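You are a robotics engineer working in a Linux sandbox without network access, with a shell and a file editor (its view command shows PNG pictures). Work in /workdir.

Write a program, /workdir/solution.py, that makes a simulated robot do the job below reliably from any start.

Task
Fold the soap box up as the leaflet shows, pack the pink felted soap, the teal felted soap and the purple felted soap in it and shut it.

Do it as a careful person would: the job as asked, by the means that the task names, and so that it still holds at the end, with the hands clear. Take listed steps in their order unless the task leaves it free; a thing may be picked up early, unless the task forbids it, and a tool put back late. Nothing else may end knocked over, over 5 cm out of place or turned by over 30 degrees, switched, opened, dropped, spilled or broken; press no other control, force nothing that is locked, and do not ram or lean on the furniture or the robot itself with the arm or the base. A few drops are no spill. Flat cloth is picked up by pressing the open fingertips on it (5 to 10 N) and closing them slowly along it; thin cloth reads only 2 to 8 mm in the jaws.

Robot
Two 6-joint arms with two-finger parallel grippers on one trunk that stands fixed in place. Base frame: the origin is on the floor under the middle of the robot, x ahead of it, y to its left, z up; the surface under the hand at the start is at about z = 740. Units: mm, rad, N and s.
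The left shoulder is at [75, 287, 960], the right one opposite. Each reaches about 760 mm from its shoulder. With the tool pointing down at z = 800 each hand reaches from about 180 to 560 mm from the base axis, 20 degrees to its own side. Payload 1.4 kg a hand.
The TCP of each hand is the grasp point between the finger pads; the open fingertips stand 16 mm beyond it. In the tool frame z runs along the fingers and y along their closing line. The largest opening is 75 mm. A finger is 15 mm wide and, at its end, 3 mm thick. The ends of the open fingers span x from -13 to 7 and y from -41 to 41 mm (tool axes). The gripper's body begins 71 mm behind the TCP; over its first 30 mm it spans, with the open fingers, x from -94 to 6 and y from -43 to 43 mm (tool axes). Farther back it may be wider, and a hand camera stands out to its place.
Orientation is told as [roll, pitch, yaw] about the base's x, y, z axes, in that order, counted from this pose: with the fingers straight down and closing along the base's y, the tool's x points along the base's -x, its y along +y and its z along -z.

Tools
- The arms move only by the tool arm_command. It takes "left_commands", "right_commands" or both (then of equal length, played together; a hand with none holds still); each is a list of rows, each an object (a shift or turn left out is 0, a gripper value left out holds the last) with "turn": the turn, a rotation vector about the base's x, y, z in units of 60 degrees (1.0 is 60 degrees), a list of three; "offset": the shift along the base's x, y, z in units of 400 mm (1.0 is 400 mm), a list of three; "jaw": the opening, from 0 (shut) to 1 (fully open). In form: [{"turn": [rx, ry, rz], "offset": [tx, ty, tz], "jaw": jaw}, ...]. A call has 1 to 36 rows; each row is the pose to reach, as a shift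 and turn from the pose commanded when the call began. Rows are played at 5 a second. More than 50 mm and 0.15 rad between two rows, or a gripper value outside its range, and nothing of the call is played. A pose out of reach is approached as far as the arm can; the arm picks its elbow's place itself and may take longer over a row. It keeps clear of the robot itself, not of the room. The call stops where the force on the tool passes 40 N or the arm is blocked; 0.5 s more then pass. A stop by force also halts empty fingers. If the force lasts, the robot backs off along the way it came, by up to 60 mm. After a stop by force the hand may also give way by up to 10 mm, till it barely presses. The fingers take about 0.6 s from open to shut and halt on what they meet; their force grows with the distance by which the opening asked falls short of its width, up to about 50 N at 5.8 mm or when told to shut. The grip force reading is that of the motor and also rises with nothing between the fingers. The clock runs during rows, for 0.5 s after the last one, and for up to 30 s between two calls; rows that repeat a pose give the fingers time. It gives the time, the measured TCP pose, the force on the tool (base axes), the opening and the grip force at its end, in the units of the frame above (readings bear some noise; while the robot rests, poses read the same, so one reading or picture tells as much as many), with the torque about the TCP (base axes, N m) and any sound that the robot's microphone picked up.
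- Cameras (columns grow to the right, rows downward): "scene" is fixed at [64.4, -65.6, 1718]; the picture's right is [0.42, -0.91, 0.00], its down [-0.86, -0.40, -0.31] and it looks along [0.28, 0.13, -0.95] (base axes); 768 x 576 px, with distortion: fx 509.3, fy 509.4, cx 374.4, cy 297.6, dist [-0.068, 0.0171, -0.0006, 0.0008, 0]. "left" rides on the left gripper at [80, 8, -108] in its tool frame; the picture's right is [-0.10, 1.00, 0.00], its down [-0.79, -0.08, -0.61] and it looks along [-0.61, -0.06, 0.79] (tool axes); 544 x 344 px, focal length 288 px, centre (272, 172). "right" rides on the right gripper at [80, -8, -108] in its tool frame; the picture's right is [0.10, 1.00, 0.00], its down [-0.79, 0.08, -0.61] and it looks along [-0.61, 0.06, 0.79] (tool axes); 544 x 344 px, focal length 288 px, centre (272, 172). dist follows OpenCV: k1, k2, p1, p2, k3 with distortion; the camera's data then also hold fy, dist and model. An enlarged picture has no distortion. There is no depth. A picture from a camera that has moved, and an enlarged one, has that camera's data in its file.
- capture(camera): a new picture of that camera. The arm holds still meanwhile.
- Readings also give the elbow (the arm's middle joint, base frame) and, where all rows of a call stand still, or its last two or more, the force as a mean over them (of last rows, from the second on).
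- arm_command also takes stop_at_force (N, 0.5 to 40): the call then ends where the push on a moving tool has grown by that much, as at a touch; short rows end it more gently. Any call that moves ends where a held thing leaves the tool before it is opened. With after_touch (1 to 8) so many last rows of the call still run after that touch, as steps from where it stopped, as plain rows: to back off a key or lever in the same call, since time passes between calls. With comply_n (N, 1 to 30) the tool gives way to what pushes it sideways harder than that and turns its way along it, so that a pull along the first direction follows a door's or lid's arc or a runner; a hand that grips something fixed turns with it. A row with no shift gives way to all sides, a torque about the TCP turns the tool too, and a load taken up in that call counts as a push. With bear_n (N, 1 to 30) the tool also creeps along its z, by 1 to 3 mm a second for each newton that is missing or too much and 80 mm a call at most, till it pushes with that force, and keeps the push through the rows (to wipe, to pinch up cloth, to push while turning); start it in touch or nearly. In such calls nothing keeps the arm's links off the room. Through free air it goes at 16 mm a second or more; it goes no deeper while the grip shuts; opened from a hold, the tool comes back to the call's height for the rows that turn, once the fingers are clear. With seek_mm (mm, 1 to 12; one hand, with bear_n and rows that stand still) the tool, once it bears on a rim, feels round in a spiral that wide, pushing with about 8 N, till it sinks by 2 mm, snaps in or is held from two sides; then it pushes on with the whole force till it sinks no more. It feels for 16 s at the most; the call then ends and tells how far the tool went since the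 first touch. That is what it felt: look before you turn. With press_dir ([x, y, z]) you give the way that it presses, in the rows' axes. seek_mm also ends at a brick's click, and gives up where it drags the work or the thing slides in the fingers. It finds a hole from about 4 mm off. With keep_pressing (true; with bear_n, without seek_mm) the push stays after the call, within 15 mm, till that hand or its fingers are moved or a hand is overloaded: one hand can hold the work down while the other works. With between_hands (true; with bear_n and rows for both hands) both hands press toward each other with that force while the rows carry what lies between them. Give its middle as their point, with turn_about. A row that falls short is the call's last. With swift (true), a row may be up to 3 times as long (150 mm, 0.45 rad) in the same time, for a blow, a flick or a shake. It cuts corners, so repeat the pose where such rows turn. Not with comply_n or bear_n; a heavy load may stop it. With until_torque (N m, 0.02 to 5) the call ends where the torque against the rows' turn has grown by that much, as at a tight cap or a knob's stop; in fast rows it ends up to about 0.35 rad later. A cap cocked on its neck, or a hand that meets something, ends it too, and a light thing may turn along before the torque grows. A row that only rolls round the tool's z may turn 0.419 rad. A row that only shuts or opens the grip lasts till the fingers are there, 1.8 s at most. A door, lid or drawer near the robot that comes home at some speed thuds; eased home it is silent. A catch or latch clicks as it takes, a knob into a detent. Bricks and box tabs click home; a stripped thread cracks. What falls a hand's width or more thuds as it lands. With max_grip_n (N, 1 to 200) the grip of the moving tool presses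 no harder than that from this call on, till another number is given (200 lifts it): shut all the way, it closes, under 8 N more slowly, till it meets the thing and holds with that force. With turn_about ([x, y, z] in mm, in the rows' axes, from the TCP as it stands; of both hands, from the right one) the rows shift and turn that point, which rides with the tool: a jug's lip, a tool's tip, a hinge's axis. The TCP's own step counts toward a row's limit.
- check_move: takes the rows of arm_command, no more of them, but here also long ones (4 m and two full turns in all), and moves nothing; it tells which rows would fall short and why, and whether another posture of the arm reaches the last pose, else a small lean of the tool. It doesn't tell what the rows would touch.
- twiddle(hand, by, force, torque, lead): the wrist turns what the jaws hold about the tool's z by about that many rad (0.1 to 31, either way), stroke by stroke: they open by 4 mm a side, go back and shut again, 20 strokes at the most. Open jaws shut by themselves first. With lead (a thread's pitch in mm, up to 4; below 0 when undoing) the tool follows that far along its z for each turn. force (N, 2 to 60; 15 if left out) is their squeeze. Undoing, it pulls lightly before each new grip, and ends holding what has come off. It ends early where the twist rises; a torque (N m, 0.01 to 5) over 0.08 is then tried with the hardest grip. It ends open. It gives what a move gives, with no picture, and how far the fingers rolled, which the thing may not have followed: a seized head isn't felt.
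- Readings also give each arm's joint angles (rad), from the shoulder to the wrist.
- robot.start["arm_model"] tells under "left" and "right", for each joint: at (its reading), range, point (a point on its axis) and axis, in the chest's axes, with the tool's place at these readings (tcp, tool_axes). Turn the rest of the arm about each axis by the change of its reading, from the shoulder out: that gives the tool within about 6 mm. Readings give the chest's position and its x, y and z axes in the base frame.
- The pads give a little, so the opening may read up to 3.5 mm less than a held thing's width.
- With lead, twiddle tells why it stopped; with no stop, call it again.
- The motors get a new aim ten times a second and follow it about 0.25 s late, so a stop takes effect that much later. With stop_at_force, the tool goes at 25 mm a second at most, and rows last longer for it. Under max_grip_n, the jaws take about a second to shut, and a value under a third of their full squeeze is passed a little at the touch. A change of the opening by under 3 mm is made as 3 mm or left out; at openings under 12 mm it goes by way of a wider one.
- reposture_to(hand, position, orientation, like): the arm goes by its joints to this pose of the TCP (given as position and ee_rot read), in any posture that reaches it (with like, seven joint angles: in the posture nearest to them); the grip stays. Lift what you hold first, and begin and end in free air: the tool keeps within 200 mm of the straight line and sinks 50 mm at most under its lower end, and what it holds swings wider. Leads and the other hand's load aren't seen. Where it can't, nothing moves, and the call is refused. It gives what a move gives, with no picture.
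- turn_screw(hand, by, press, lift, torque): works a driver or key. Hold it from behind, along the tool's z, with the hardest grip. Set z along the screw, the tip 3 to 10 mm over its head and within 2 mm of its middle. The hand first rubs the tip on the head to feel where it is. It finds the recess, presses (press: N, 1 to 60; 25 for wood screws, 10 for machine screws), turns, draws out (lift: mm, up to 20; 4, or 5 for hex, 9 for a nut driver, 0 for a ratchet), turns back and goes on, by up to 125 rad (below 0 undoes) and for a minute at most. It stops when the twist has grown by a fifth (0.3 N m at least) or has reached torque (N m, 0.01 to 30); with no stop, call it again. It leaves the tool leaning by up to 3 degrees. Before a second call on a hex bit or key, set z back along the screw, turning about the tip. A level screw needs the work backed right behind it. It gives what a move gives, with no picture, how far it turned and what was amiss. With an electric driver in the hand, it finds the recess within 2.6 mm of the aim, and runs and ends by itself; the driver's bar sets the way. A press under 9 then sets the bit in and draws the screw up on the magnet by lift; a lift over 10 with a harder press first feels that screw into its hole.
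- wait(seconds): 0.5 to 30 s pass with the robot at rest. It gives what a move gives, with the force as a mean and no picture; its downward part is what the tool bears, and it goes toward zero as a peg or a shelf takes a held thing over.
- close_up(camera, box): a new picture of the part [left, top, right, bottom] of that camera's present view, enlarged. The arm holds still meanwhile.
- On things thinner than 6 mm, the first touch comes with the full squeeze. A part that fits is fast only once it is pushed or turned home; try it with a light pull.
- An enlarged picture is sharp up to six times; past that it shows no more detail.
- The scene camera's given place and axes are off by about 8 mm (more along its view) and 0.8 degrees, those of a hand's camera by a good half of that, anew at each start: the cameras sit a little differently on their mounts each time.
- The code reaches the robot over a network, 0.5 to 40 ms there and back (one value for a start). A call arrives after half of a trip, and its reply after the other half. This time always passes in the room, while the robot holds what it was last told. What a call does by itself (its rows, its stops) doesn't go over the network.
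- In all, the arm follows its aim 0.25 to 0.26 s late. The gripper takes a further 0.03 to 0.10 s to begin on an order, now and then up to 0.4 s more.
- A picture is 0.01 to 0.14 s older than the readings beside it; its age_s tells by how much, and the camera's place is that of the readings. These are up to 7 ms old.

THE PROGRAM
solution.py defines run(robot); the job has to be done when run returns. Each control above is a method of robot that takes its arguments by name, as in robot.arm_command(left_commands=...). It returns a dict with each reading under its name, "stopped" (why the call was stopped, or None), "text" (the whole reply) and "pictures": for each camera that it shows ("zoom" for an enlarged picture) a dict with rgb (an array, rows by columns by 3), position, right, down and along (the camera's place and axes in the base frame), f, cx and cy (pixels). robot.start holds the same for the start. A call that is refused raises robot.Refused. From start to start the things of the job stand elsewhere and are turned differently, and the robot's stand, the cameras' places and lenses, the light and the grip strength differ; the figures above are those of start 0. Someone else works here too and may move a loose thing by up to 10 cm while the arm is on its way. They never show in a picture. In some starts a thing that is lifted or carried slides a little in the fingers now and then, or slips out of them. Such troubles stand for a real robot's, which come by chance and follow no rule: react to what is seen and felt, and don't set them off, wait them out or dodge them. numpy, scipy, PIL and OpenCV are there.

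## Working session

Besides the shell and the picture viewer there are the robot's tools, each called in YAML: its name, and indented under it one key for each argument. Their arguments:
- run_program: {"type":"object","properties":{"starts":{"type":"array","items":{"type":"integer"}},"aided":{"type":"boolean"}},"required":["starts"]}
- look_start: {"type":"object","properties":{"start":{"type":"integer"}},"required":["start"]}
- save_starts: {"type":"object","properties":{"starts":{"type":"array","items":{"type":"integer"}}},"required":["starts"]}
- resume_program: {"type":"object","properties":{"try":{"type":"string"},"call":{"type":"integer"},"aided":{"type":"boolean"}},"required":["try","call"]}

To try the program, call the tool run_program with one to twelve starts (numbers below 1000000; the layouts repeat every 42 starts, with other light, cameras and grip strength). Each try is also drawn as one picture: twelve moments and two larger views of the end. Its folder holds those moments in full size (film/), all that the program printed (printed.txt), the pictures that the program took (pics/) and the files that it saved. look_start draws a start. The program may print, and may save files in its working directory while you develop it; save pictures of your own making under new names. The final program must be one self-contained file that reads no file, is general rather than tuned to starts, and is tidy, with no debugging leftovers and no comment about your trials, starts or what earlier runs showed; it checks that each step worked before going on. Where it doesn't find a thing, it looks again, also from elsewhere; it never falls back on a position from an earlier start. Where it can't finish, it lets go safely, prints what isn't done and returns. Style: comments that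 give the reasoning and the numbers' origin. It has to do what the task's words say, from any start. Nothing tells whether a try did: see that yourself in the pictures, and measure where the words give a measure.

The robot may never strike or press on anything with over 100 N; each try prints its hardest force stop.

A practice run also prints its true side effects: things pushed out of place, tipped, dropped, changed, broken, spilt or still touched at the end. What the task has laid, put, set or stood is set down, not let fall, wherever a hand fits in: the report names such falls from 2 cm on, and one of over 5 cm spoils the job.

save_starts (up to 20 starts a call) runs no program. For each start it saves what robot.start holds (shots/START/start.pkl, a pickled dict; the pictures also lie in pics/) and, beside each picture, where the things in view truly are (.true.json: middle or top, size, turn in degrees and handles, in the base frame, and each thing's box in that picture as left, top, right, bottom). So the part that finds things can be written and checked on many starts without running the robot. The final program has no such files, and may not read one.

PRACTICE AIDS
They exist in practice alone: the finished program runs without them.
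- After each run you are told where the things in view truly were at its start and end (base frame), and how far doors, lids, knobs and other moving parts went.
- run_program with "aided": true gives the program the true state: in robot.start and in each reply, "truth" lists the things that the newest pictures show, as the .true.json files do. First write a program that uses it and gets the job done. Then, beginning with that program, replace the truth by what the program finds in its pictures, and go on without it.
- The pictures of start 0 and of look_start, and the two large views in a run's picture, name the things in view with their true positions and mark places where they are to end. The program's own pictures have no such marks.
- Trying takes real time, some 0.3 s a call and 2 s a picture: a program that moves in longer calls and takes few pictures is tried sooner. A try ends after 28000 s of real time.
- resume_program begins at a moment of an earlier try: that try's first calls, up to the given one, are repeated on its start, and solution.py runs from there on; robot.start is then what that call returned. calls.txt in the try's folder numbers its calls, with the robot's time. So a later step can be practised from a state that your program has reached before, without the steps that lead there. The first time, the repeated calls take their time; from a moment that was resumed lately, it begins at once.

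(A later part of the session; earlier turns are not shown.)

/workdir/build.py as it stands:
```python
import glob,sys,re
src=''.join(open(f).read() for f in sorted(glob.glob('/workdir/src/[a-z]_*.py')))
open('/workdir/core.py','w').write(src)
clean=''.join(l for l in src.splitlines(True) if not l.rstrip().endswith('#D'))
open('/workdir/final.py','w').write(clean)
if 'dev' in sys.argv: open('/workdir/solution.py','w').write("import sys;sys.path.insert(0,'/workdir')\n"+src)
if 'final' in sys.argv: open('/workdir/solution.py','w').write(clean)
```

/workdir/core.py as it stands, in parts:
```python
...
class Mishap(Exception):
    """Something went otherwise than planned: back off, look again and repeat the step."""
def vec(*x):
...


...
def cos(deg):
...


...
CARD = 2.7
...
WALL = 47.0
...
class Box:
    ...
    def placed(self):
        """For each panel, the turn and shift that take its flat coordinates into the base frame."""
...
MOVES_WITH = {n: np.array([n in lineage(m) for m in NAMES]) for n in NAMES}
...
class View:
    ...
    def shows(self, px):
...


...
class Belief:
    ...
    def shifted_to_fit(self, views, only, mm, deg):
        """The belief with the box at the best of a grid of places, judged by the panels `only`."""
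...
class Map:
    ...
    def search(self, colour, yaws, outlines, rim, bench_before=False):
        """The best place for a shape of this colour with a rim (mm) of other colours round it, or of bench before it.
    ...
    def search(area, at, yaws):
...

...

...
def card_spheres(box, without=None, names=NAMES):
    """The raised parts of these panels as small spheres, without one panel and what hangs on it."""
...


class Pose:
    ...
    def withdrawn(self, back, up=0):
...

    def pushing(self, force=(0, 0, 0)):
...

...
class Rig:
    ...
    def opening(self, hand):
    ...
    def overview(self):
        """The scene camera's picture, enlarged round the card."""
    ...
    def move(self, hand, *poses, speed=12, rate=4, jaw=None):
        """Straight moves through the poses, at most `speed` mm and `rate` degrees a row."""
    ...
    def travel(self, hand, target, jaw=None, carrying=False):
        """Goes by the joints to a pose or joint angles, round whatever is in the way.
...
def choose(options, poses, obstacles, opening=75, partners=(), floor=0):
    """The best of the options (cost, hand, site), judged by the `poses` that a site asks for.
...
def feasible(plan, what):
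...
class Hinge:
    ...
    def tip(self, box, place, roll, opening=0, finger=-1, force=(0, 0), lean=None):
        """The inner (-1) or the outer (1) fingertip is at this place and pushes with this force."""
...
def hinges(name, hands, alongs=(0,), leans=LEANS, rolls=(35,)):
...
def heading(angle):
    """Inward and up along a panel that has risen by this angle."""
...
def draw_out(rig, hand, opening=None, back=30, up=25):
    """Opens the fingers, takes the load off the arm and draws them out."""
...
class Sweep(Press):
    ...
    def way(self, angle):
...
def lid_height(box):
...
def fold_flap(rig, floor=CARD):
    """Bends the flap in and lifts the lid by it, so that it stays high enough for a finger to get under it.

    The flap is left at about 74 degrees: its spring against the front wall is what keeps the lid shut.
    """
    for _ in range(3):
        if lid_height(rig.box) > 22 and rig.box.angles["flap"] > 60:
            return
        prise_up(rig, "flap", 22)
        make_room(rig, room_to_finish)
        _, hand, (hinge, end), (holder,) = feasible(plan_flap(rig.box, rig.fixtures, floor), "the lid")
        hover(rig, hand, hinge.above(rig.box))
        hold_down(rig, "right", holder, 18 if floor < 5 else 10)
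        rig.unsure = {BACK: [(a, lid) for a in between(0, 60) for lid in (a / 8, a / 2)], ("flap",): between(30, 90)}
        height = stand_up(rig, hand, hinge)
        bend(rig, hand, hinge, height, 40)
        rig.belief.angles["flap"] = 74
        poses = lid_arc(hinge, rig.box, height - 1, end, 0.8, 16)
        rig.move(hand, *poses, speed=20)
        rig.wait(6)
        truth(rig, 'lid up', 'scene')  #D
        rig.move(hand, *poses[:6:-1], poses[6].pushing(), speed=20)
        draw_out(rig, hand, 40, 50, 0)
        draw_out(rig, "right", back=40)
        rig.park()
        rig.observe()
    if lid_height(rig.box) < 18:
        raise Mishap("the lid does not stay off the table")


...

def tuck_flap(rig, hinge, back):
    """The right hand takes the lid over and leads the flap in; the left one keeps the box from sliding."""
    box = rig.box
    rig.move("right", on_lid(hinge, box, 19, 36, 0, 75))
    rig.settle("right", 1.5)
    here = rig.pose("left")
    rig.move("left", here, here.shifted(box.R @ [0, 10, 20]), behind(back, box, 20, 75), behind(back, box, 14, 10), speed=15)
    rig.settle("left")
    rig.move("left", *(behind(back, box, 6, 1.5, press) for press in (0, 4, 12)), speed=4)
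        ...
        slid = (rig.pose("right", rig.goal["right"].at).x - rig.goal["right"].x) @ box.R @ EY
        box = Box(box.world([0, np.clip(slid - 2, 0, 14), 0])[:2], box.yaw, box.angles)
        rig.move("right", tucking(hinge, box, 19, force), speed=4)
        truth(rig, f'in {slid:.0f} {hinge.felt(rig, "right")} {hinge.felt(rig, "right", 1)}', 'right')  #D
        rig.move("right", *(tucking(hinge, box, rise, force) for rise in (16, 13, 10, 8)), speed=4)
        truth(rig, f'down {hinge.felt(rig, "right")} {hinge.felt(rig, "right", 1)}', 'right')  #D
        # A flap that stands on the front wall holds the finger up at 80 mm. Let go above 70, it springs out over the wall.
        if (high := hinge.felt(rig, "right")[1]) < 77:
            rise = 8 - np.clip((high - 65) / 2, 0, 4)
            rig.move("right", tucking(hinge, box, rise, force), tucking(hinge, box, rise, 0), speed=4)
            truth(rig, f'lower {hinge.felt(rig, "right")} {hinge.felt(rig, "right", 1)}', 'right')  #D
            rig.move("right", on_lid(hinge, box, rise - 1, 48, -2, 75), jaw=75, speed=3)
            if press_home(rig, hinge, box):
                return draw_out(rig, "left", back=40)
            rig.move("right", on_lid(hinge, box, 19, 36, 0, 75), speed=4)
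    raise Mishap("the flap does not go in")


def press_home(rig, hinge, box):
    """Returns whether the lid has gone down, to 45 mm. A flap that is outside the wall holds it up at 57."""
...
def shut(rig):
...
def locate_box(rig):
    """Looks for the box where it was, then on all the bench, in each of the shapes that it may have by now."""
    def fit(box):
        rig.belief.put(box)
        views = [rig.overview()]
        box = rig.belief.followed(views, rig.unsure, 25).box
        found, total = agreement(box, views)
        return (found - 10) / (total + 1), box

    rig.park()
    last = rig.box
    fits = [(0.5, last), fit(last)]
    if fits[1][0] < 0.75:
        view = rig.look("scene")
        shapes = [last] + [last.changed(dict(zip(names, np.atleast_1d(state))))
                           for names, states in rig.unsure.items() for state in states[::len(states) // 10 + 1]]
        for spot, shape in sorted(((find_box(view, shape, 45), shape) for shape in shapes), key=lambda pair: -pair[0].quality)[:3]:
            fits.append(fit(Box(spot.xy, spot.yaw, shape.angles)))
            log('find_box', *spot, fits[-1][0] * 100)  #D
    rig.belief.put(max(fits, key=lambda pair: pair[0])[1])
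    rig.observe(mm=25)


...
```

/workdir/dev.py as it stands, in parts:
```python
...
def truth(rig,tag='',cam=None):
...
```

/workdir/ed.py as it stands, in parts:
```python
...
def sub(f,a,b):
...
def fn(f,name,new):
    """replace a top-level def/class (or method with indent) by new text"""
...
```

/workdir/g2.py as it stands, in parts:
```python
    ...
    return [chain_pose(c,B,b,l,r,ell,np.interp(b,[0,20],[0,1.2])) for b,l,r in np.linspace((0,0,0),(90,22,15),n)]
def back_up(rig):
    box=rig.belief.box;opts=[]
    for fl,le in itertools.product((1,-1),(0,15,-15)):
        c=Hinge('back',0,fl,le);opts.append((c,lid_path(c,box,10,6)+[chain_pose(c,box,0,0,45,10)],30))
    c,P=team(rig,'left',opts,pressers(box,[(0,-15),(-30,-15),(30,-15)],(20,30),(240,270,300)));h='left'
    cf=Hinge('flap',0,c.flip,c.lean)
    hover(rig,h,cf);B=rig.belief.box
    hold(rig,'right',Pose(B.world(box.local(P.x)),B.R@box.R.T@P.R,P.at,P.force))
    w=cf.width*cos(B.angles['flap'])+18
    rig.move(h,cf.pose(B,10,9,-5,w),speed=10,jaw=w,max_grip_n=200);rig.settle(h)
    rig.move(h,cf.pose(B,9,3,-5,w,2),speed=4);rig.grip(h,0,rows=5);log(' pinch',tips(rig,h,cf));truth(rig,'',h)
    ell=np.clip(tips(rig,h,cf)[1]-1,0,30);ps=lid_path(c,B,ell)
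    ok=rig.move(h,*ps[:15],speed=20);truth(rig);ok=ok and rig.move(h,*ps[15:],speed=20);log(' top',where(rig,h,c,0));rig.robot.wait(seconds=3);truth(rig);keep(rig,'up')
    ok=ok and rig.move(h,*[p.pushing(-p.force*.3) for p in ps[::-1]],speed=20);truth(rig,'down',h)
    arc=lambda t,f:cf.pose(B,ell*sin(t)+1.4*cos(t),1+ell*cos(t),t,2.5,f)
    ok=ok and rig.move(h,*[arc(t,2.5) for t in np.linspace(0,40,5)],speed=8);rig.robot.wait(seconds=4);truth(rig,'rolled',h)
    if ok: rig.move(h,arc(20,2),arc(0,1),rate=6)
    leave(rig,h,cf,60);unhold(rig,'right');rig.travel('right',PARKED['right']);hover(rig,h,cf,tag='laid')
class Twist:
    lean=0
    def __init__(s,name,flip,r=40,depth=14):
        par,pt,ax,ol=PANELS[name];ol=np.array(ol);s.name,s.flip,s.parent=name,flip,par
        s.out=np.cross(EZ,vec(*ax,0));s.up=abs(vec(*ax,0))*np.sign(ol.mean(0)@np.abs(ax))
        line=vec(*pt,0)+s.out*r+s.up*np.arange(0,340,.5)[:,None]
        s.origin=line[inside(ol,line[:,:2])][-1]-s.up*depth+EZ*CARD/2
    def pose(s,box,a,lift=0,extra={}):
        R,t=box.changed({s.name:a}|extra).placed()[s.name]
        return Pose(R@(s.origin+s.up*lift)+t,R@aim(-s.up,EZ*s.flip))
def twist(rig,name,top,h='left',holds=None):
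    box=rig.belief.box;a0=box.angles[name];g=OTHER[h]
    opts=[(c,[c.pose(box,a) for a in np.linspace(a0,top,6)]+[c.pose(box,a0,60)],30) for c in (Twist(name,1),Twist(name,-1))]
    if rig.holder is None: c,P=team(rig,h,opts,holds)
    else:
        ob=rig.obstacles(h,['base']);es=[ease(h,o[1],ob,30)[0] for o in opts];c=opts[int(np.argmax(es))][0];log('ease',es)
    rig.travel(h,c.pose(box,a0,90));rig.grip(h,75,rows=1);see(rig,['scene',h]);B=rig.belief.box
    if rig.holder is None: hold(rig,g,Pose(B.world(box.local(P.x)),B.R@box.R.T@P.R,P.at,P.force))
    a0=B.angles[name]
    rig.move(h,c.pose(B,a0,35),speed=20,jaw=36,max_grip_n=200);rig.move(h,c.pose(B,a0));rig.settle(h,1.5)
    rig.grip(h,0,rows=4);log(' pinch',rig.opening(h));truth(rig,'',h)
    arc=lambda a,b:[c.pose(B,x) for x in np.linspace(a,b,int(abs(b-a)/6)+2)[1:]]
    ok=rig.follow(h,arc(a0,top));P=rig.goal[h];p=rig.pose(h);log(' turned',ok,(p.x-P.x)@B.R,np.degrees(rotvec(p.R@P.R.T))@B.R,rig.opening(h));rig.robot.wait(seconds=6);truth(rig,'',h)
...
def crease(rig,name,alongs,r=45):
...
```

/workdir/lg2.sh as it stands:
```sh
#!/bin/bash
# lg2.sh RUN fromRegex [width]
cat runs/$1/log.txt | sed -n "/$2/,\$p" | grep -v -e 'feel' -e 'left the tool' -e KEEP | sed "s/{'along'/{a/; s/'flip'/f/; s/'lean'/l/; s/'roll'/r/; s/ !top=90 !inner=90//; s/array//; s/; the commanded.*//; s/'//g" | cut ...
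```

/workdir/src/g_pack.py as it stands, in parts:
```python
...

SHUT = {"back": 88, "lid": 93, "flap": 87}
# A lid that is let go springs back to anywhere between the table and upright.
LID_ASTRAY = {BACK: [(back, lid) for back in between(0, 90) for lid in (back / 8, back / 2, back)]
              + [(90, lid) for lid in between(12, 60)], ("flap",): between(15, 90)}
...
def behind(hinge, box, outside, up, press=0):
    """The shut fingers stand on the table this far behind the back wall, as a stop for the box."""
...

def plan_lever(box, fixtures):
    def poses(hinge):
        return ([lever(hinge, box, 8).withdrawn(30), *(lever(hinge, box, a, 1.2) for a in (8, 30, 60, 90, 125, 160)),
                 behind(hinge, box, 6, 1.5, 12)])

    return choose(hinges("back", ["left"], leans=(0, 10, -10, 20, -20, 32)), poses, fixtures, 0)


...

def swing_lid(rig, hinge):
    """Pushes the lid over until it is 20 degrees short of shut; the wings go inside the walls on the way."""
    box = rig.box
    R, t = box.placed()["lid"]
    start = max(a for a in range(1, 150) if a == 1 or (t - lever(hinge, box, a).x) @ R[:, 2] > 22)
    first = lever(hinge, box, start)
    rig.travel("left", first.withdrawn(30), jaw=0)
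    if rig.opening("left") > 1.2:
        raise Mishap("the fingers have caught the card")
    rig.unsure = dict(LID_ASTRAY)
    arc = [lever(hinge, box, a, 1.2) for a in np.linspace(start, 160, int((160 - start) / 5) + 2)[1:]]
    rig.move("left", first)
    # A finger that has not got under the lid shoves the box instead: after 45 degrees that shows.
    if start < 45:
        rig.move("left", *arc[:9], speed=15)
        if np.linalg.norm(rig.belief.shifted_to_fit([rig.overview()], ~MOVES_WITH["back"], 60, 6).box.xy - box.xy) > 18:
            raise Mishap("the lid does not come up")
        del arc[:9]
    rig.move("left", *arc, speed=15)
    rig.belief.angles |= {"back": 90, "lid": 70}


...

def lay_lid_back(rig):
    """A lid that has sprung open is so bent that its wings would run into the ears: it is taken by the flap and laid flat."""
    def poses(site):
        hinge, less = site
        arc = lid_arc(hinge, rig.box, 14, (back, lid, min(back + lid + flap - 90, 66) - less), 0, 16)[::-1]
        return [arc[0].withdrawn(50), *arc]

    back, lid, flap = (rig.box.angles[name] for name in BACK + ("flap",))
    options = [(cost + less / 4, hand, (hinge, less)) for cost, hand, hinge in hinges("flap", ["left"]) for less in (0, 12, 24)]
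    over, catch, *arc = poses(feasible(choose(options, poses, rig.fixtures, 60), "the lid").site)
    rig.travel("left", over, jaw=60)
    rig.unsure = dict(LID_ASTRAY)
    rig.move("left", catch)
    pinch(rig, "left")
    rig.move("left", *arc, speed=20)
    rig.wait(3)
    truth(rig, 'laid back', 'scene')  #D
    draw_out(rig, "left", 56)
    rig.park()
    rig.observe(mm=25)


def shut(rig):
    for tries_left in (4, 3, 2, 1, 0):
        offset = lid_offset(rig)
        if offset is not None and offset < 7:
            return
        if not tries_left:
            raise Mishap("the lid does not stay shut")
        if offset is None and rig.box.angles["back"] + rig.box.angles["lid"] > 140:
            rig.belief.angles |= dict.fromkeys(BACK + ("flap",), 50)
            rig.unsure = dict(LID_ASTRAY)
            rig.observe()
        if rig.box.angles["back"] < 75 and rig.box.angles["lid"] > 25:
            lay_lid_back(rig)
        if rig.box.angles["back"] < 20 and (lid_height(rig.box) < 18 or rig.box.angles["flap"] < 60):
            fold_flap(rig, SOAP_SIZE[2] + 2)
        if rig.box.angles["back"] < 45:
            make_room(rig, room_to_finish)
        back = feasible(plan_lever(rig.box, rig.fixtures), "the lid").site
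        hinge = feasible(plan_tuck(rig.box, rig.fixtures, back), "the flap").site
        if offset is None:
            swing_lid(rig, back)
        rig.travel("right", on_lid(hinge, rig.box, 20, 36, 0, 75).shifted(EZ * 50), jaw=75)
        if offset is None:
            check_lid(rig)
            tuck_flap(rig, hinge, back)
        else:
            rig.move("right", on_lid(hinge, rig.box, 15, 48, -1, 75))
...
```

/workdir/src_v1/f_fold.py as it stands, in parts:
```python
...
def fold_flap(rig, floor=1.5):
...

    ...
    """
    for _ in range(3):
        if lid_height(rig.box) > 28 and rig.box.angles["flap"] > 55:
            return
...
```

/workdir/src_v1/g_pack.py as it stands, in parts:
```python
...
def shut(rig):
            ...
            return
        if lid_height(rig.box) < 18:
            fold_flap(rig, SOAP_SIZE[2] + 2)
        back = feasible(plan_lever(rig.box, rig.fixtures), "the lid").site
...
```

resume_program:
  try: "102_start69"
  call: 524
  aided: true

```text
start 69: the program ran to its end; ended at 1070 s after 41 calls; force stops 0; side effects: none; picture: runs/106_start69/film.png
truly, at the start (base frame, mm): soap box middle [475.0, 64.0, 741.0], turned 13.0 degrees; pink felted soap middle [642.0, -252.0, 755.0], turned 89.0 degrees; soap box inside top [475.0, 66.0, 743.0], turned 13.0 degrees; teal felted soap middle [557.0, -249.0, 755.0], turned 89.0 degrees; purple felted soap middle [472.0, -247.0, 755.0], turned 89.0 degrees; soap box left side middle [368.0, 40.0, 741.0], turned to 0.0 degrees (shut 90.0, open 0.0); soap box left front ear middle [392.0, -69.0, 741.0], turned to -0.0 degrees (shut 90.0, open 0.0); soap box left back ear middle [344.0, 147.0, 741.0], turned to 0.0 degrees (shut 90.0, open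 0.0); soap tray middle [557.0, -249.0, 746.0], turned 89.0 degrees; soap box inner wall middle [511.0, -95.0, 741.0], turned to 0.0 degrees (shut 90.0, open 0.0); soap box wall top middle [505.0, -69.0, 741.0], turned to -0.0 degrees (shut 90.0, open 0.0); soap box left lid wing middle [330.0, 256.0, 741.0], turned to 0.0 degrees (shut 90.0, open 0.0); soap box front wall middle [499.0, -43.0, 741.0], turned to -0.0 degrees (shut 90.0, open 0.0); soap box back wall middle [451.0, 172.0, 741.0], turned to -0.0 degrees (shut 90.0, open 0.0); soap box lid middle [428.0, 274.0, 741.0], turned to -0.0 degrees (shut 90.0, open 0.0); soap box right side middle [583.0, 88.0, 741.0], turned to 0.0 degrees (shut 90.0, open 0.0)
truly, at the end (base frame, mm): soap box middle [456.0, 142.0, 742.0], turned -4.0 degrees; pink felted soap middle [642.0, -252.0, 755.0], turned 89.0 degrees; soap box inside top [456.0, 144.0, 743.0], turned -4.0 degrees; teal felted soap middle [557.0, -249.0, 755.0], turned 89.0 degrees; purple felted soap middle [472.0, -247.0, 755.0], turned 89.0 degrees; soap box wall top middle [450.0, 59.0, 788.0], turned to 91.6 degrees (shut 90.0, open 0.0); soap box inner wall middle [450.0, 63.0, 765.0], turned to 87.5 degrees (shut 90.0, open 0.0); soap box front wall middle [450.0, 55.0, 765.0], turned to 89.4 degrees (shut 90.0, open 0.0); soap box left front ear middle [393.0, 63.0, 765.0], turned to 89.6 degrees (shut 90.0, open 0.0); soap box left side middle [369.0, 148.0, 765.0], turned to 89.5 degrees (shut 90.0, open 0.0); soap box right side middle [542.0, 136.0, 765.0], turned to 89.5 degrees (shut 90.0, open 0.0); soap box left back ear middle [401.0, 227.0, 765.0], turned to 95.9 degrees (shut 90.0, open 0.0); soap box right back ear middle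 [522.0, 217.0, 765.0], turned to 97.8 degrees (shut 90.0, open 0.0); soap box back wall middle [464.0, 252.0, 742.0], turned to -0.1 degrees (shut 90.0, open 0.0); soap box left lid wing middle [371.0, 367.0, 742.0], turned to 0.1 degrees (shut 90.0, open 0.0); soap box lid middle [471.0, 357.0, 741.0], turned to 0.1 degrees (shut 90.0, open 0.0)
truly, parts that move: soap box left side turns from 90 (shut) to 0 (open) degrees: 0 at the start, 0 to 89.5 on the way, 89.5 at the end; soap box left front ear turns from 90 (shut) to 0 (open) degrees: -0 at the start, -0 to 90 on the way, 89.6 at the end; soap box left back ear turns from 90 (shut) to 0 (open) degrees: 0 at the start, 0 to 96 on the way, 95.9 at the end; soap box inner wall turns from 90 (shut) to 0 (open) degrees: 0 at the start, 0 to 120.9 on the way, 87.5 at the end; soap box wall top turns from 90 (shut) to 0 (open) degrees: -0 at the start, -0 to 92.7 on the way, 91.6 at the end; soap box left lid wing turns from 90 (shut) to 0 (open) degrees: 0 at the start, 0 to 0.1 on the way, 0.1 at the end; soap box front wall turns from 90 (shut) to 0 (open) degrees: -0 at the start, -0 to 90.6 on the way, 89.4 at the end; soap box back wall turns from 90 (shut) to 0 (open) degrees: -0 at the start, -0.7 to -0 on the way, -0.1 at the end
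```

resume_program:
  try: "102_start55"
  call: 988
  aided: true

```text
start 55: the program ran to its end; ended at 1843 s after 5 calls; force stops 0; side effects: none; picture: runs/107_start55/film.png
truly, at the start (base frame, mm): soap box middle [419.0, 207.0, 741.0], turned 7.0 degrees; pink felted soap middle [362.0, -72.0, 755.0], turned -97.0 degrees; soap box inside top [419.0, 209.0, 743.0], turned 7.0 degrees; teal felted soap middle [446.0, -82.0, 755.0], turned -97.0 degrees; purple felted soap middle [531.0, -92.0, 755.0], turned -97.0 degrees; soap box left side middle [310.0, 193.0, 741.0], turned to 0.0 degrees (shut 90.0, open 0.0); soap box left back ear middle [296.0, 302.0, 741.0], turned to 0.0 degrees (shut 90.0, open 0.0); soap box back wall middle [405.0, 316.0, 741.0], turned to -0.0 degrees (shut 90.0, open 0.0); soap box left front ear middle [325.0, 81.0, 741.0], turned to -0.0 degrees (shut 90.0, open 0.0); soap box left lid wing middle [292.0, 411.0, 741.0], turned to 0.0 degrees (shut 90.0, open 0.0); soap box front wall middle [434.0, 98.0, 741.0], turned to -0.0 degrees (shut 90.0, open 0.0); soap box lid middle [392.0, 420.0, 741.0], turned to 0.0 degrees (shut 90.0, open 0.0); soap box wall top middle [437.0, 71.0, 741.0], turned to -0.0 degrees (shut 90.0, open 0.0); soap box right side middle [529.0, 221.0, 741.0], turned to 0.0 degrees (shut 90.0, open 0.0); soap box right back ear middle [515.0, 330.0, 741.0], turned to 0.0 degrees (shut 90.0, open 0.0); soap box inner wall middle [440.0, 45.0, 741.0], turned to 0.0 degrees (shut 90.0, open 0.0)
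truly, at the end (base frame, mm): soap box middle [399.0, 219.0, 741.0], turned -6.0 degrees; pink felted soap middle [399.0, 265.0, 754.0], turned -7.0 degrees; soap box inside top [399.0, 220.0, 743.0], turned -6.0 degrees; teal felted soap middle [428.0, 190.0, 754.0], turned -95.0 degrees; purple felted soap middle [356.0, 196.0, 754.0], turned -97.0 degrees; soap box left back ear middle [347.0, 306.0, 765.0], turned to 92.0 degrees (shut 90.0, open 0.0); soap box back wall middle [408.0, 306.0, 765.0], turned to 87.7 degrees (shut 90.0, open 0.0); soap box left lid wing middle [320.0, 231.0, 768.0], turned to 95.3 degrees (shut 90.0, open 0.0); soap box left side middle [313.0, 227.0, 765.0], turned to 89.5 degrees (shut 90.0, open 0.0); soap box lid middle [400.0, 225.0, 786.0], turned to 93.7 degrees (shut 90.0, open 0.0); soap box right back ear middle [467.0, 295.0, 765.0], turned to 91.9 degrees (shut 90.0, open 0.0); soap box left front ear middle [333.0, 141.0, 765.0], turned to 89.6 degrees (shut 90.0, open 0.0); soap box wall top middle [391.0, 136.0, 789.0], turned to 78.7 degrees (shut 90.0, open 0.0); soap box right lid wing middle [479.0, 215.0, 768.0], turned to 95.8 degrees (shut 90.0, open 0.0)
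truly, parts that move: soap box left side turns from 90 (shut) to 0 (open) degrees: 0 at the start, 0 to 142.6 on the way, 89.5 at the end; soap box left back ear turns from 90 (shut) to 0 (open) degrees: 0 at the start, -18.5 to 172 on the way, 92 at the end; soap box back wall turns from 90 (shut) to 0 (open) degrees: -0 at the start, -0.8 to 90.6 on the way, 87.7 at the end; soap box left front ear turns from 90 (shut) to 0 (open) degrees: -0 at the start, -18.5 to 136.5 on the way, 89.6 at the end; soap box left lid wing turns from 90 (shut) to 0 (open) degrees: 0 at the start, 0 to 160.5 on the way, 95.3 at the end; soap box front wall turns from 90 (shut) to 0 (open) degrees: -0 at the start, -0.1 to 92.4 on the way, 89.5 at the end; soap box lid turns from 90 (shut) to 0 (open) degrees: 0 at the start, -2.3 to 93.7 on the way, 93.7 at the end; soap box wall top turns from 90 (shut) to 0 (open) degrees: -0 at the start, -0 to 80.6 on the way, 78.7 at the end
```

```bash
cd /workdir; cut -c1-200 runs/106_start69/log.txt; ./lg2.sh 107_start55 . 170
```

```text
528   seen 455 143 -4  !top=52 0.83 | (455 144 -4) inner=120 front=90 top=59 NFE=90 FBE=98 NBE=96 far=88 near=88
536 ridge 22 [-72.2 -80.4  50.9] 8.7 (455 144 -4) 
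538 jaws 0 30 8.4 (455 144 -4) 
540 jaws 13 12 13.7 (456 143 -4) inner=103 top=71
542 jaws 0 10 13.4 (456 143 -4) 
  TEXT 546 ['heard: click, click']
547 ridge 28 [-69.6 -77.8  48.9] 9.2 (456 143 -4) inner=100 top=80
549 free [-69.8 -77.5  47.9] (456 143 -4) inner=92 top=89
558 ridge 28 [-73.  -79.8  48.5] 16.2 (456 142 -4) inner=89 top=92
560 free [-72.7 -79.9  48.7] (456 142 -4) far=90 near=90
565 end (456 142 -4) 
{'inner': 87.5, 'front': 89.4, 'top': 91.6}
STEP 12 shutting the lid
print 49.2 [ -3.4 -53.6]
978 END (399 219 -6) NBE=92 back=88 NW=95 near=90 lid=94 FBE=92 NFE=90 top=79 FW=96
DONE t 1842.6
```

```bash
cd /workdir; cat > a.py <<'E'
import re as _re
G=shut.__globals__
mode=open('/workdir/mode.txt').read().strip()
src=_re.search(r'^def tuck_flap.*?\n\n\n',open('/workdir/core.py').read(),_re.S|_re.M).group(0)
if mode=='retry':
    exec(src.replace('rise = 8 - np.clip','rise = 15 if force == 3 else 8 - np.clip'),G)
if mode=='open':
    G['_real']=G['tuck_flap']
    exec(src.replace('rise = 8 - np.clip','rise = 15 if force == 3 else 8 - np.clip').replace('if press_home(rig, hinge, box):','if press_home(rig, hinge, box) or globals().update(tuck_flap=_real) or True:'),G)
E
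echo open > mode.txt; echo '{"55":{"attempts":5,"resume":"102/s11","step":12,"code":"a.py"}}' > cfg.json; python3 build.py dev
```

```text
(no output)
```

resume_program:
  try: "102_start55"
  call: 955
  aided: true

```text
start 55: the program ran to its end; ended at 2113 s after 171 calls; force stops 0; side effects: none; picture: runs/108_start55/film.png
truly, at the start (base frame, mm): soap box middle [419.0, 207.0, 741.0], turned 7.0 degrees; pink felted soap middle [362.0, -72.0, 755.0], turned -97.0 degrees; soap box inside top [419.0, 209.0, 743.0], turned 7.0 degrees; teal felted soap middle [446.0, -82.0, 755.0], turned -97.0 degrees; purple felted soap middle [531.0, -92.0, 755.0], turned -97.0 degrees; soap box left side middle [310.0, 193.0, 741.0], turned to 0.0 degrees (shut 90.0, open 0.0); soap box left back ear middle [296.0, 302.0, 741.0], turned to 0.0 degrees (shut 90.0, open 0.0); soap box back wall middle [405.0, 316.0, 741.0], turned to -0.0 degrees (shut 90.0, open 0.0); soap box left front ear middle [325.0, 81.0, 741.0], turned to -0.0 degrees (shut 90.0, open 0.0); soap box left lid wing middle [292.0, 411.0, 741.0], turned to 0.0 degrees (shut 90.0, open 0.0); soap box front wall middle [434.0, 98.0, 741.0], turned to -0.0 degrees (shut 90.0, open 0.0); soap box lid middle [392.0, 420.0, 741.0], turned to 0.0 degrees (shut 90.0, open 0.0); soap box wall top middle [437.0, 71.0, 741.0], turned to -0.0 degrees (shut 90.0, open 0.0); soap box right side middle [529.0, 221.0, 741.0], turned to 0.0 degrees (shut 90.0, open 0.0); soap box right back ear middle [515.0, 330.0, 741.0], turned to 0.0 degrees (shut 90.0, open 0.0); soap box inner wall middle [440.0, 45.0, 741.0], turned to 0.0 degrees (shut 90.0, open 0.0)
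truly, at the end (base frame, mm): soap box middle [382.0, 72.0, 741.0], turned -12.0 degrees; pink felted soap middle [387.0, 119.0, 754.0], turned -7.0 degrees; soap box inside top [383.0, 74.0, 743.0], turned -12.0 degrees; teal felted soap middle [410.0, 46.0, 754.0], turned -100.0 degrees; purple felted soap middle [337.0, 59.0, 754.0], turned -103.0 degrees; soap box lid flap middle [435.0, 326.0, 869.0], turned to 64.6 degrees (shut 90.0, open 0.0); soap box left lid wing middle [342.0, 274.0, 818.0], turned to 94.6 degrees (shut 90.0, open 0.0); soap box lid middle [423.0, 266.0, 801.0], turned to 23.1 degrees (shut 90.0, open 0.0); soap box left back ear middle [338.0, 161.0, 766.0], turned to 101.7 degrees (shut 90.0, open 0.0); soap box right lid wing middle [500.0, 242.0, 818.0], turned to 95.1 degrees (shut 90.0, open 0.0); soap box back wall middle [405.0, 180.0, 747.0], turned to 13.6 degrees (shut 90.0, open 0.0)
truly, parts that move: soap box left side turns from 90 (shut) to 0 (open) degrees: 0 at the start, 0 to 142.6 on the way, 88.6 at the end; soap box left back ear turns from 90 (shut) to 0 (open) degrees: 0 at the start, -18.5 to 172 on the way, 101.7 at the end; soap box back wall turns from 90 (shut) to 0 (open) degrees: -0 at the start, -0.8 to 90.6 on the way, 13.6 at the end; soap box left front ear turns from 90 (shut) to 0 (open) degrees: -0 at the start, -18.5 to 136.5 on the way, 89.9 at the end; soap box left lid wing turns from 90 (shut) to 0 (open) degrees: 0 at the start, 0 to 160.5 on the way, 94.6 at the end; soap box front wall turns from 90 (shut) to 0 (open) degrees: -0 at the start, -0.1 to 92.4 on the way, 89.5 at the end; soap box lid turns from 90 (shut) to 0 (open) degrees: 0 at the start, -2.3 to 86.7 on the way, 23.1 at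 the end; soap box wall top turns from 90 (shut) to 0 (open) degrees: -0 at the start, -0 to 80.6 on the way, 78.7 at the end
```

```bash
cd /workdir; ./lg2.sh $(ls runs | tail -1) . 170
```

```text
STEP 12 shutting the lid
print 13.5 [-23.2 -26.7]
plan the lid 20.2 left {a: 0, f: 1, l: 0, r: 35}
plan the flap 17.9 right {a: 0, f: 1, l: 28, r: 35}
965   seen 391 212 -6 lid=69 0.73 | (398 211 -6) NW=96 flap=71 lid=68 NBE=101 back=91 near=89 FW=96 FBE=92 NFE=90 far=89 top=79 inner=100
977 stop [52.5 90.8] [-22.3  90.8] (398 211 -6) lid=71 front=90 FFE=90
980 in 11 [80.6 95.4] [30.9 89.3] (398 217 -6) flap=107 NBE=90 back=85 FBE=90
982 down [75.1 71.9] [27.4 56.9] (399 218 -6) flap=111 lid=83 back=86
984 lower [74.9 84.8] [25.8 75.5] (399 218 -6) flap=106 lid=76
987 home [67.8 56.4] [-7.2 54.5] (399 218 -6) flap=32 lid=86 back=90
print 13.8 [-22.3 -18.4]
995   seen 394 219 -6 back=47 lid=55 flap=50 !NBE=103 0.86 | (399 218 -6) flap=52 lid=51 back=50
plan the lid 36.3 left [{a: 0, f: 1, l: -15, r: 35}, 12]
1001 laid back (400 221 -6) flap=90 lid=0 back=-0
1005   seen 395 220 -6 back=-0 lid=6 flap=63 !NBE=103 0.86 | (400 221 -6) flap=64 lid=5
plan the lid 13.6 left [{a: 0, f: 1, l: 0, r: 35}, [65, 8.125, 55.125]] {tilt: 30, away: -120, spin: 60}
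1008   seen 396 219 -7  !NBE=103 0.86 | (400 221 -6) 
1030 lid up (400 221 -6) lid=34
1037   seen 397 222 -7 back=14 lid=9 flap=67 !NBE=103 0.87 | (401 222 -7) lid=16 back=11
plan the lid 20.2 left {a: 0, f: 1, l: 0, r: 35}
plan the flap 19.7 right {a: 0, f: 1, l: 28, r: 35}
1046   seen 382 203 -11 lid=29 !flap=67 !back=90 0.16 | (396 175 -12) flap=112 lid=69 NBE=98 back=53 FBE=94
MISHAP 1046 the box is not as expected
find_box 0.8 [388. 168.] -12.7 740.0 87.1
find_box 0.8 [392. 172.] -12.7 740.0 87.1
find_box 0.8 [392. 172.] -12.7 740.0 87.1
1060   seen 390 173 -12 back=10 lid=25 flap=66 0.88 | (396 174 -12) flap=65 lid=21 back=15
print 13.9 [-26.5 -14.8]
plan the lid 45.0 left [{a: 0, f: 1, l: 0, r: 35}, 0]
1067 laid back (396 175 -12) flap=87 lid=3 back=-0
1071   seen 391 174 -12 back=1 lid=6 flap=63 0.87 | (396 175 -12) flap=64 lid=8
1072   seen 391 174 -12  0.87 | (396 175 -12) 
room 1 11.7 20 (([385., 125.]), -4.0)
plan moving the box 12.6 left {a: 0, f: 1, l: 0, r: 35}
1076   seen 390 173 -12  0.86 | (396 175 -12) 
1092   seen 383 127 -4 near=85 0.88 | (388 128 -4) 
plan the lid 20.2 left {a: 0, f: 1, l: 0, r: 35}
plan the flap 44.2 right {a: 0, f: -1, l: 15, r: 35}
1100   seen 390 127 -13 lid=42 !flap=63 !back=90 0.30 | (383 73 -12) flap=102 lid=71 NBE=102 back=49 FBE=96
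MISHAP 1100 the box is not as expected
find_box 0.7 [412. 228.] -13.0 740.0 35.2
find_box 0.7 [400. 176.] -10.0 740.0 35.9
find_box 0.7 [388. 128.] -10.0 740.0 37.3
1114   seen 390 133 -12 back=38 lid=5 flap=15 0.38 | (382 72 -12) flap=65 lid=23 back=14
MISHAP 1114 the box is not as expected
find_box 0.7 [412. 228.] -13.0 740.0 35.1
find_box 0.7 [400. 176.] -10.0 740.0 35.4
find_box 0.7 [388. 128.] -10.0 740.0 37.1
1120   seen 388 128 -12 back=36 lid=4 flap=15 0.39 | (382 72 -12) 
MISHAP 1120 the box is not as expected
find_box 0.7 [412. 228.] -13.0 740.0 35.2
find_box 0.7 [400. 176.] -10.0 740.0 35.1
find_box 0.7 [388. 128.] -10.0 740.0 37.5
1126   seen 390 132 -12 back=38 lid=5 flap=15 0.38 | (382 72 -12) 
MISHAP 1126 the box is not as expected
GIVEUP the box is not as expected
```

```bash
cd /workdir; python3 - <<'E'
from ed import *
fn('g','lay_lid_back','')
fn('g','lever','''
def lever(hinge, box, angle, force=0, bent=0):
    """The shut fingers are behind the lid, which has swung by this angle; first the back wall turns, then the lid.

    A lid that an earlier try has left `bent` would give way first and run its wings into the ears,
    so it is pushed just above its crease. The force is told for the full lever of 180 mm.
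    """
    back = np.clip(angle - bent, 0, 90)
    reach = np.interp(angle, bent + vec(20, 50, 90, 160 - bent), [140, 12, 12, 65]) if bent else np.interp(angle, [125, 160], [140, 65])
    place = vec(0, CARD / 2) + WALL * heading(back) + reach * heading(angle) + 2.5 * heading(angle - 90)
    roll, lean = (np.interp(angle, [30, 90, 160], keys) for keys in ([-58, -40, -45], [-42, -28, -15]))
    push = heading(angle + 90) * force * 180 / (reach + WALL * cos(angle - back))
    return hinge.tip(box, place, roll, 0, 0, push, lean + hinge.lean)
''')
fn('g','plan_lever','''
def plan_lever(box, fixtures, bent=0):
    def poses(hinge):
        arc = [lever(hinge, box, min(a + bent, 160), 1.2, bent) for a in (8, 30, 60, 90, 125, 160)]
        return [arc[0].pushing().withdrawn(30), *arc, behind(hinge, box, 6, 1.5, 12)]

    return choose(hinges("back", ["left"], leans=(0, 10, -10, 20, -20, 32)), poses, fixtures, 0)
''')
fn('g','swing_lid','''
def back_up(rig):
    """The right hand's shut fingers stand against the front wall, and answer a push that would slide the box."""
    def poses(hinge):
        return [hinge.tip(rig.box, place, -30) for place in ((-30, 75), (-18, 30), (-3, 30))]

    plan = choose(hinges("front", ["right"]), poses, np.vstack([rig.fixtures, card_spheres(rig.box)]), 0)
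    over, *way = poses(feasible(plan, "holding the box").site)
    rig.travel("right", over, jaw=0)
    rig.move("right", *way, speed=8)
    rig.holding["right"] = rig.goal["right"]


def swing_lid(rig, hinge, bent):
    """Pushes the lid over until it is 20 degrees short of shut; the wings go inside the walls on the way."""
    box = rig.box
    R, t = box.placed()["lid"]
    start = max(a for a in range(1, 150) if a == 1 or (t - lever(hinge, box, a, 0, bent).x) @ R[:, 2] > 22)
    first = lever(hinge, box, start, 0, bent)
    rig.travel("left", first.withdrawn(30), jaw=0)
    if rig.opening("left") > 1.2:
        raise Mishap("the fingers have caught the card")
    if bent:
        back_up(rig)
    rig.unsure = dict(LID_ASTRAY)
    arc = [lever(hinge, box, a, 1.2, bent) for a in np.linspace(start, 160, int((160 - start) / 5) + 2)[1:]]
    rig.move("left", first)
    # A finger that has not got under the lid shoves the box instead: after 45 degrees that shows.
    if start < 45:
        rig.move("left", *arc[:9], speed=15)
        if np.linalg.norm(rig.belief.shifted_to_fit([rig.overview()], ~MOVES_WITH["back"], 60, 6).box.xy - box.xy) > 18:
            raise Mishap("the lid does not come up")
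        del arc[:9]
    rig.flattened.add("lid")
    if bent and MODE:  #D
        for pose in arc[:-1]: rig.move("left", pose, speed=15); truth(rig, 'swing', 'scene')  #D
        del arc[:-1]  #D
    rig.move("left", *arc, speed=8 if bent else 15)
    rig.belief.angles |= {"back": 90, "lid": 70}
    if bent:
        draw_out(rig, "right", up=10)
''')
sub('g','''        if rig.box.angles["back"] < 75 and rig.box.angles["lid"] > 25:
            lay_lid_back(rig)
        if rig.box.angles["back"] < 20 and (lid_height(rig.box) < 18 or rig.box.angles["flap"] < 60):
''','''        if lid_height(rig.box) < 18:
''')
sub('g','''        back = feasible(plan_lever(rig.box, rig.fixtures), "the lid").site
''','''        bent = np.clip(rig.box.angles["lid"], 15, 55) * ("lid" in rig.flattened)
        back = feasible(plan_lever(rig.box, rig.fixtures, bent), "the lid").site
''')
sub('g','swing_lid(rig, back)','swing_lid(rig, back, bent)')
sub('g','''SHUT = {''','''MODE = 0  #D
SHUT = {''')
sub('f','''rig.box.angles["flap"] > 60:''','''rig.box.angles["flap"] > 55:''')
sub('h','''states[::len(states) // 10 + 1]]
        for spot, shape in sorted(((find_box(view, shape, 45), shape) for shape in shapes), key=lambda pair: -pair[0].quality)[:3]:
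            fits.append''','''states[::len(states) // 12 + 1]]
        for shape in shapes:
            spot = find_box(view, shape, 45)
            fits.append''')
E
python3 build.py dev; echo "G['MODE']=1" >> a.py; sed -n '/^def shut/,$p' src/g_pack.py
```

```text
def shut(rig):
    for tries_left in (4, 3, 2, 1, 0):
        offset = lid_offset(rig)
        if offset is not None and offset < 7:
            return
        if not tries_left:
            raise Mishap("the lid does not stay shut")
        if offset is None and rig.box.angles["back"] + rig.box.angles["lid"] > 140:
            rig.belief.angles |= dict.fromkeys(BACK + ("flap",), 50)
            rig.unsure = dict(LID_ASTRAY)
            rig.observe()
        if lid_height(rig.box) < 18:
            fold_flap(rig, SOAP_SIZE[2] + 2)
        if rig.box.angles["back"] < 45:
            make_room(rig, room_to_finish)
        bent = np.clip(rig.box.angles["lid"], 15, 55) * ("lid" in rig.flattened)
        back = feasible(plan_lever(rig.box, rig.fixtures, bent), "the lid").site
        hinge = feasible(plan_tuck(rig.box, rig.fixtures, back), "the flap").site
        if offset is None:
            swing_lid(rig, back, bent)
        rig.travel("right", on_lid(hinge, rig.box, 20, 36, 0, 75).shifted(EZ * 50), jaw=75)
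        if offset is None:
            check_lid(rig)
            tuck_flap(rig, hinge, back)
        else:
            rig.move("right", on_lid(hinge, rig.box, 15, 48, -1, 75))
            press_home(rig, hinge, rig.box)
        rig.belief.angles |= SHUT
```

resume_program:
  try: "102_start55"
  call: 955
  aided: true

```text
start 55: the program ran to its end; ended at 1935 s after 108 calls; force stops 0; side effects: none; picture: runs/109_start55/film.png
truly, at the start (base frame, mm): soap box middle [419.0, 207.0, 741.0], turned 7.0 degrees; pink felted soap middle [362.0, -72.0, 755.0], turned -97.0 degrees; soap box inside top [419.0, 209.0, 743.0], turned 7.0 degrees; teal felted soap middle [446.0, -82.0, 755.0], turned -97.0 degrees; purple felted soap middle [531.0, -92.0, 755.0], turned -97.0 degrees; soap box left side middle [310.0, 193.0, 741.0], turned to 0.0 degrees (shut 90.0, open 0.0); soap box left back ear middle [296.0, 302.0, 741.0], turned to 0.0 degrees (shut 90.0, open 0.0); soap box back wall middle [405.0, 316.0, 741.0], turned to -0.0 degrees (shut 90.0, open 0.0); soap box left front ear middle [325.0, 81.0, 741.0], turned to -0.0 degrees (shut 90.0, open 0.0); soap box left lid wing middle [292.0, 411.0, 741.0], turned to 0.0 degrees (shut 90.0, open 0.0); soap box front wall middle [434.0, 98.0, 741.0], turned to -0.0 degrees (shut 90.0, open 0.0); soap box lid middle [392.0, 420.0, 741.0], turned to 0.0 degrees (shut 90.0, open 0.0); soap box wall top middle [437.0, 71.0, 741.0], turned to -0.0 degrees (shut 90.0, open 0.0); soap box right side middle [529.0, 221.0, 741.0], turned to 0.0 degrees (shut 90.0, open 0.0); soap box right back ear middle [515.0, 330.0, 741.0], turned to 0.0 degrees (shut 90.0, open 0.0); soap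 box inner wall middle [440.0, 45.0, 741.0], turned to 0.0 degrees (shut 90.0, open 0.0)
truly, at the end (base frame, mm): soap box middle [409.0, 204.0, 741.0], turned -8.0 degrees; pink felted soap middle [411.0, 247.0, 754.0], turned -7.0 degrees; soap box inside top [410.0, 206.0, 743.0], turned -8.0 degrees; soap box left back ear middle [362.0, 295.0, 765.0], turned to 89.8 degrees (shut 90.0, open 0.0); soap box left lid wing middle [330.0, 220.0, 767.0], turned to 95.0 degrees (shut 90.0, open 0.0); soap box back wall middle [422.0, 291.0, 765.0], turned to 87.6 degrees (shut 90.0, open 0.0); soap box left side middle [324.0, 217.0, 765.0], turned to 89.6 degrees (shut 90.0, open 0.0); soap box lid middle [410.0, 211.0, 785.0], turned to 94.7 degrees (shut 90.0, open 0.0); soap box right back ear middle [481.0, 277.0, 765.0], turned to 89.7 degrees (shut 90.0, open 0.0); soap box left front ear middle [340.0, 130.0, 765.0], turned to 89.6 degrees (shut 90.0, open 0.0)
truly, parts that move: soap box left side turns from 90 (shut) to 0 (open) degrees: 0 at the start, 0 to 89.6 on the way, 89.6 at the end; soap box left back ear turns from 90 (shut) to 0 (open) degrees: 0 at the start, 0 to 104.6 on the way, 89.8 at the end; soap box back wall turns from 90 (shut) to 0 (open) degrees: -0 at the start, -0 to 90.6 on the way, 87.6 at the end; soap box left front ear turns from 90 (shut) to 0 (open) degrees: -0 at the start, -0 to 90 on the way, 89.6 at the end; soap box left lid wing turns from 90 (shut) to 0 (open) degrees: 0 at the start, 0 to 95.7 on the way, 95 at the end; soap box front wall turns from 90 (shut) to 0 (open) degrees: -0 at the start, -0 to 90.5 on the way, 89.5 at the end; soap box lid turns from 90 (shut) to 0 (open) degrees: 0 at the start,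 -0.8 to 94.7 on the way, 94.7 at the end; soap box wall top turns from 90 (shut) to 0 (open) degrees: -0 at the start, -0 to 78.7 on the way, 78.4 at the end
```

```bash
cd /workdir; ./lg2.sh $(ls runs | tail -1) . 170 | head -90
```

```text
STEP 12 shutting the lid
print 13.6 [-23.3 -34.8]
plan the lid 20.2 left {a: 0, f: 1, l: 0, r: 35}
plan the flap 17.9 right {a: 0, f: 1, l: 28, r: 35}
965   seen 391 212 -6 lid=69 0.73 | (398 210 -6) NW=96 flap=71 lid=68 NBE=101 back=91 near=89 FW=96 FBE=92 NFE=90 far=89 top=79 inner=100
977 stop [50.8 92.4] [-24.   93.2] (398 210 -6) lid=71 front=90 FFE=90
980 in 9 [78.1 96. ] [28.7 90. ] (398 215 -6) flap=105 NBE=91 back=85 FBE=91
982 down [72.9 71.1] [25.4 55.7] (399 216 -6) flap=108 lid=84
984 lower [74.  83.3] [24.9 73.8] (399 216 -6) flap=105 lid=77 back=87
987 home [66.3 57.9] [-8.6 55.8] (399 216 -6) flap=31 lid=86 back=90
print 13.8 [-14.1 -18.6]
995   seen 393 218 -6 back=47 lid=55 flap=50 !NBE=103 0.86 | (399 216 -6) flap=51 lid=51 back=50
plan the lid 55.6 left {a: 0, f: 1, l: 0, r: 35}
plan the flap 17.1 right {a: 0, f: 1, l: 28, r: 35}
plan holding the box 42.9 right {a: 0, f: -1, l: 0, r: 35}
1001 swing (400 219 -6) 
1003 swing (400 221 -6) back=58
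1005 swing (401 223 -5) lid=63 back=61
1007 swing (401 222 -5) 
1009 swing (401 222 -5) NBE=93 FBE=92
1011 swing (401 222 -6) NBE=95 FBE=95
1013 swing (401 222 -6) NBE=98 back=63 FBE=97
1015 swing (402 220 -6) NBE=100 FBE=100
1017 swing (402 219 -6) NBE=102 FBE=102
1019 swing (403 217 -7) lid=61 back=65
1021 swing (403 216 -7) FBE=104
1023 swing (405 211 -7) 
1025 swing (407 203 -8) FBE=106
1027 swing (409 194 -10) lid=60 NBE=105 back=68
1032   seen 401 200 -9 lid=64 0.77 | (408 197 -9) lid=65 NBE=102 back=88 FBE=93
1044 stop [53.3 97.7] [-21.7  97.6] (408 197 -9) lid=74 NBE=93 back=86
1047 in 5 [73.5 94.6] [23.7 88.6] (409 203 -9) flap=95 NBE=89 FBE=89
1049 down [67.1 67.8] [19.2 53. ] (409 205 -8) lid=85
1051 lower [64.4 65.1] [17.1 48.8] (409 205 -8) flap=93 lid=86
1054 home [60.8 46. ] [-14.   45.4] (409 204 -8) flap=87 lid=93 NBE=92 back=89 FBE=92
print 49.5 [ -3.9 -54.2]
1063 END (409 204 -8) lid=95 NBE=90 back=88 FBE=90
DONE t 1934.5
```

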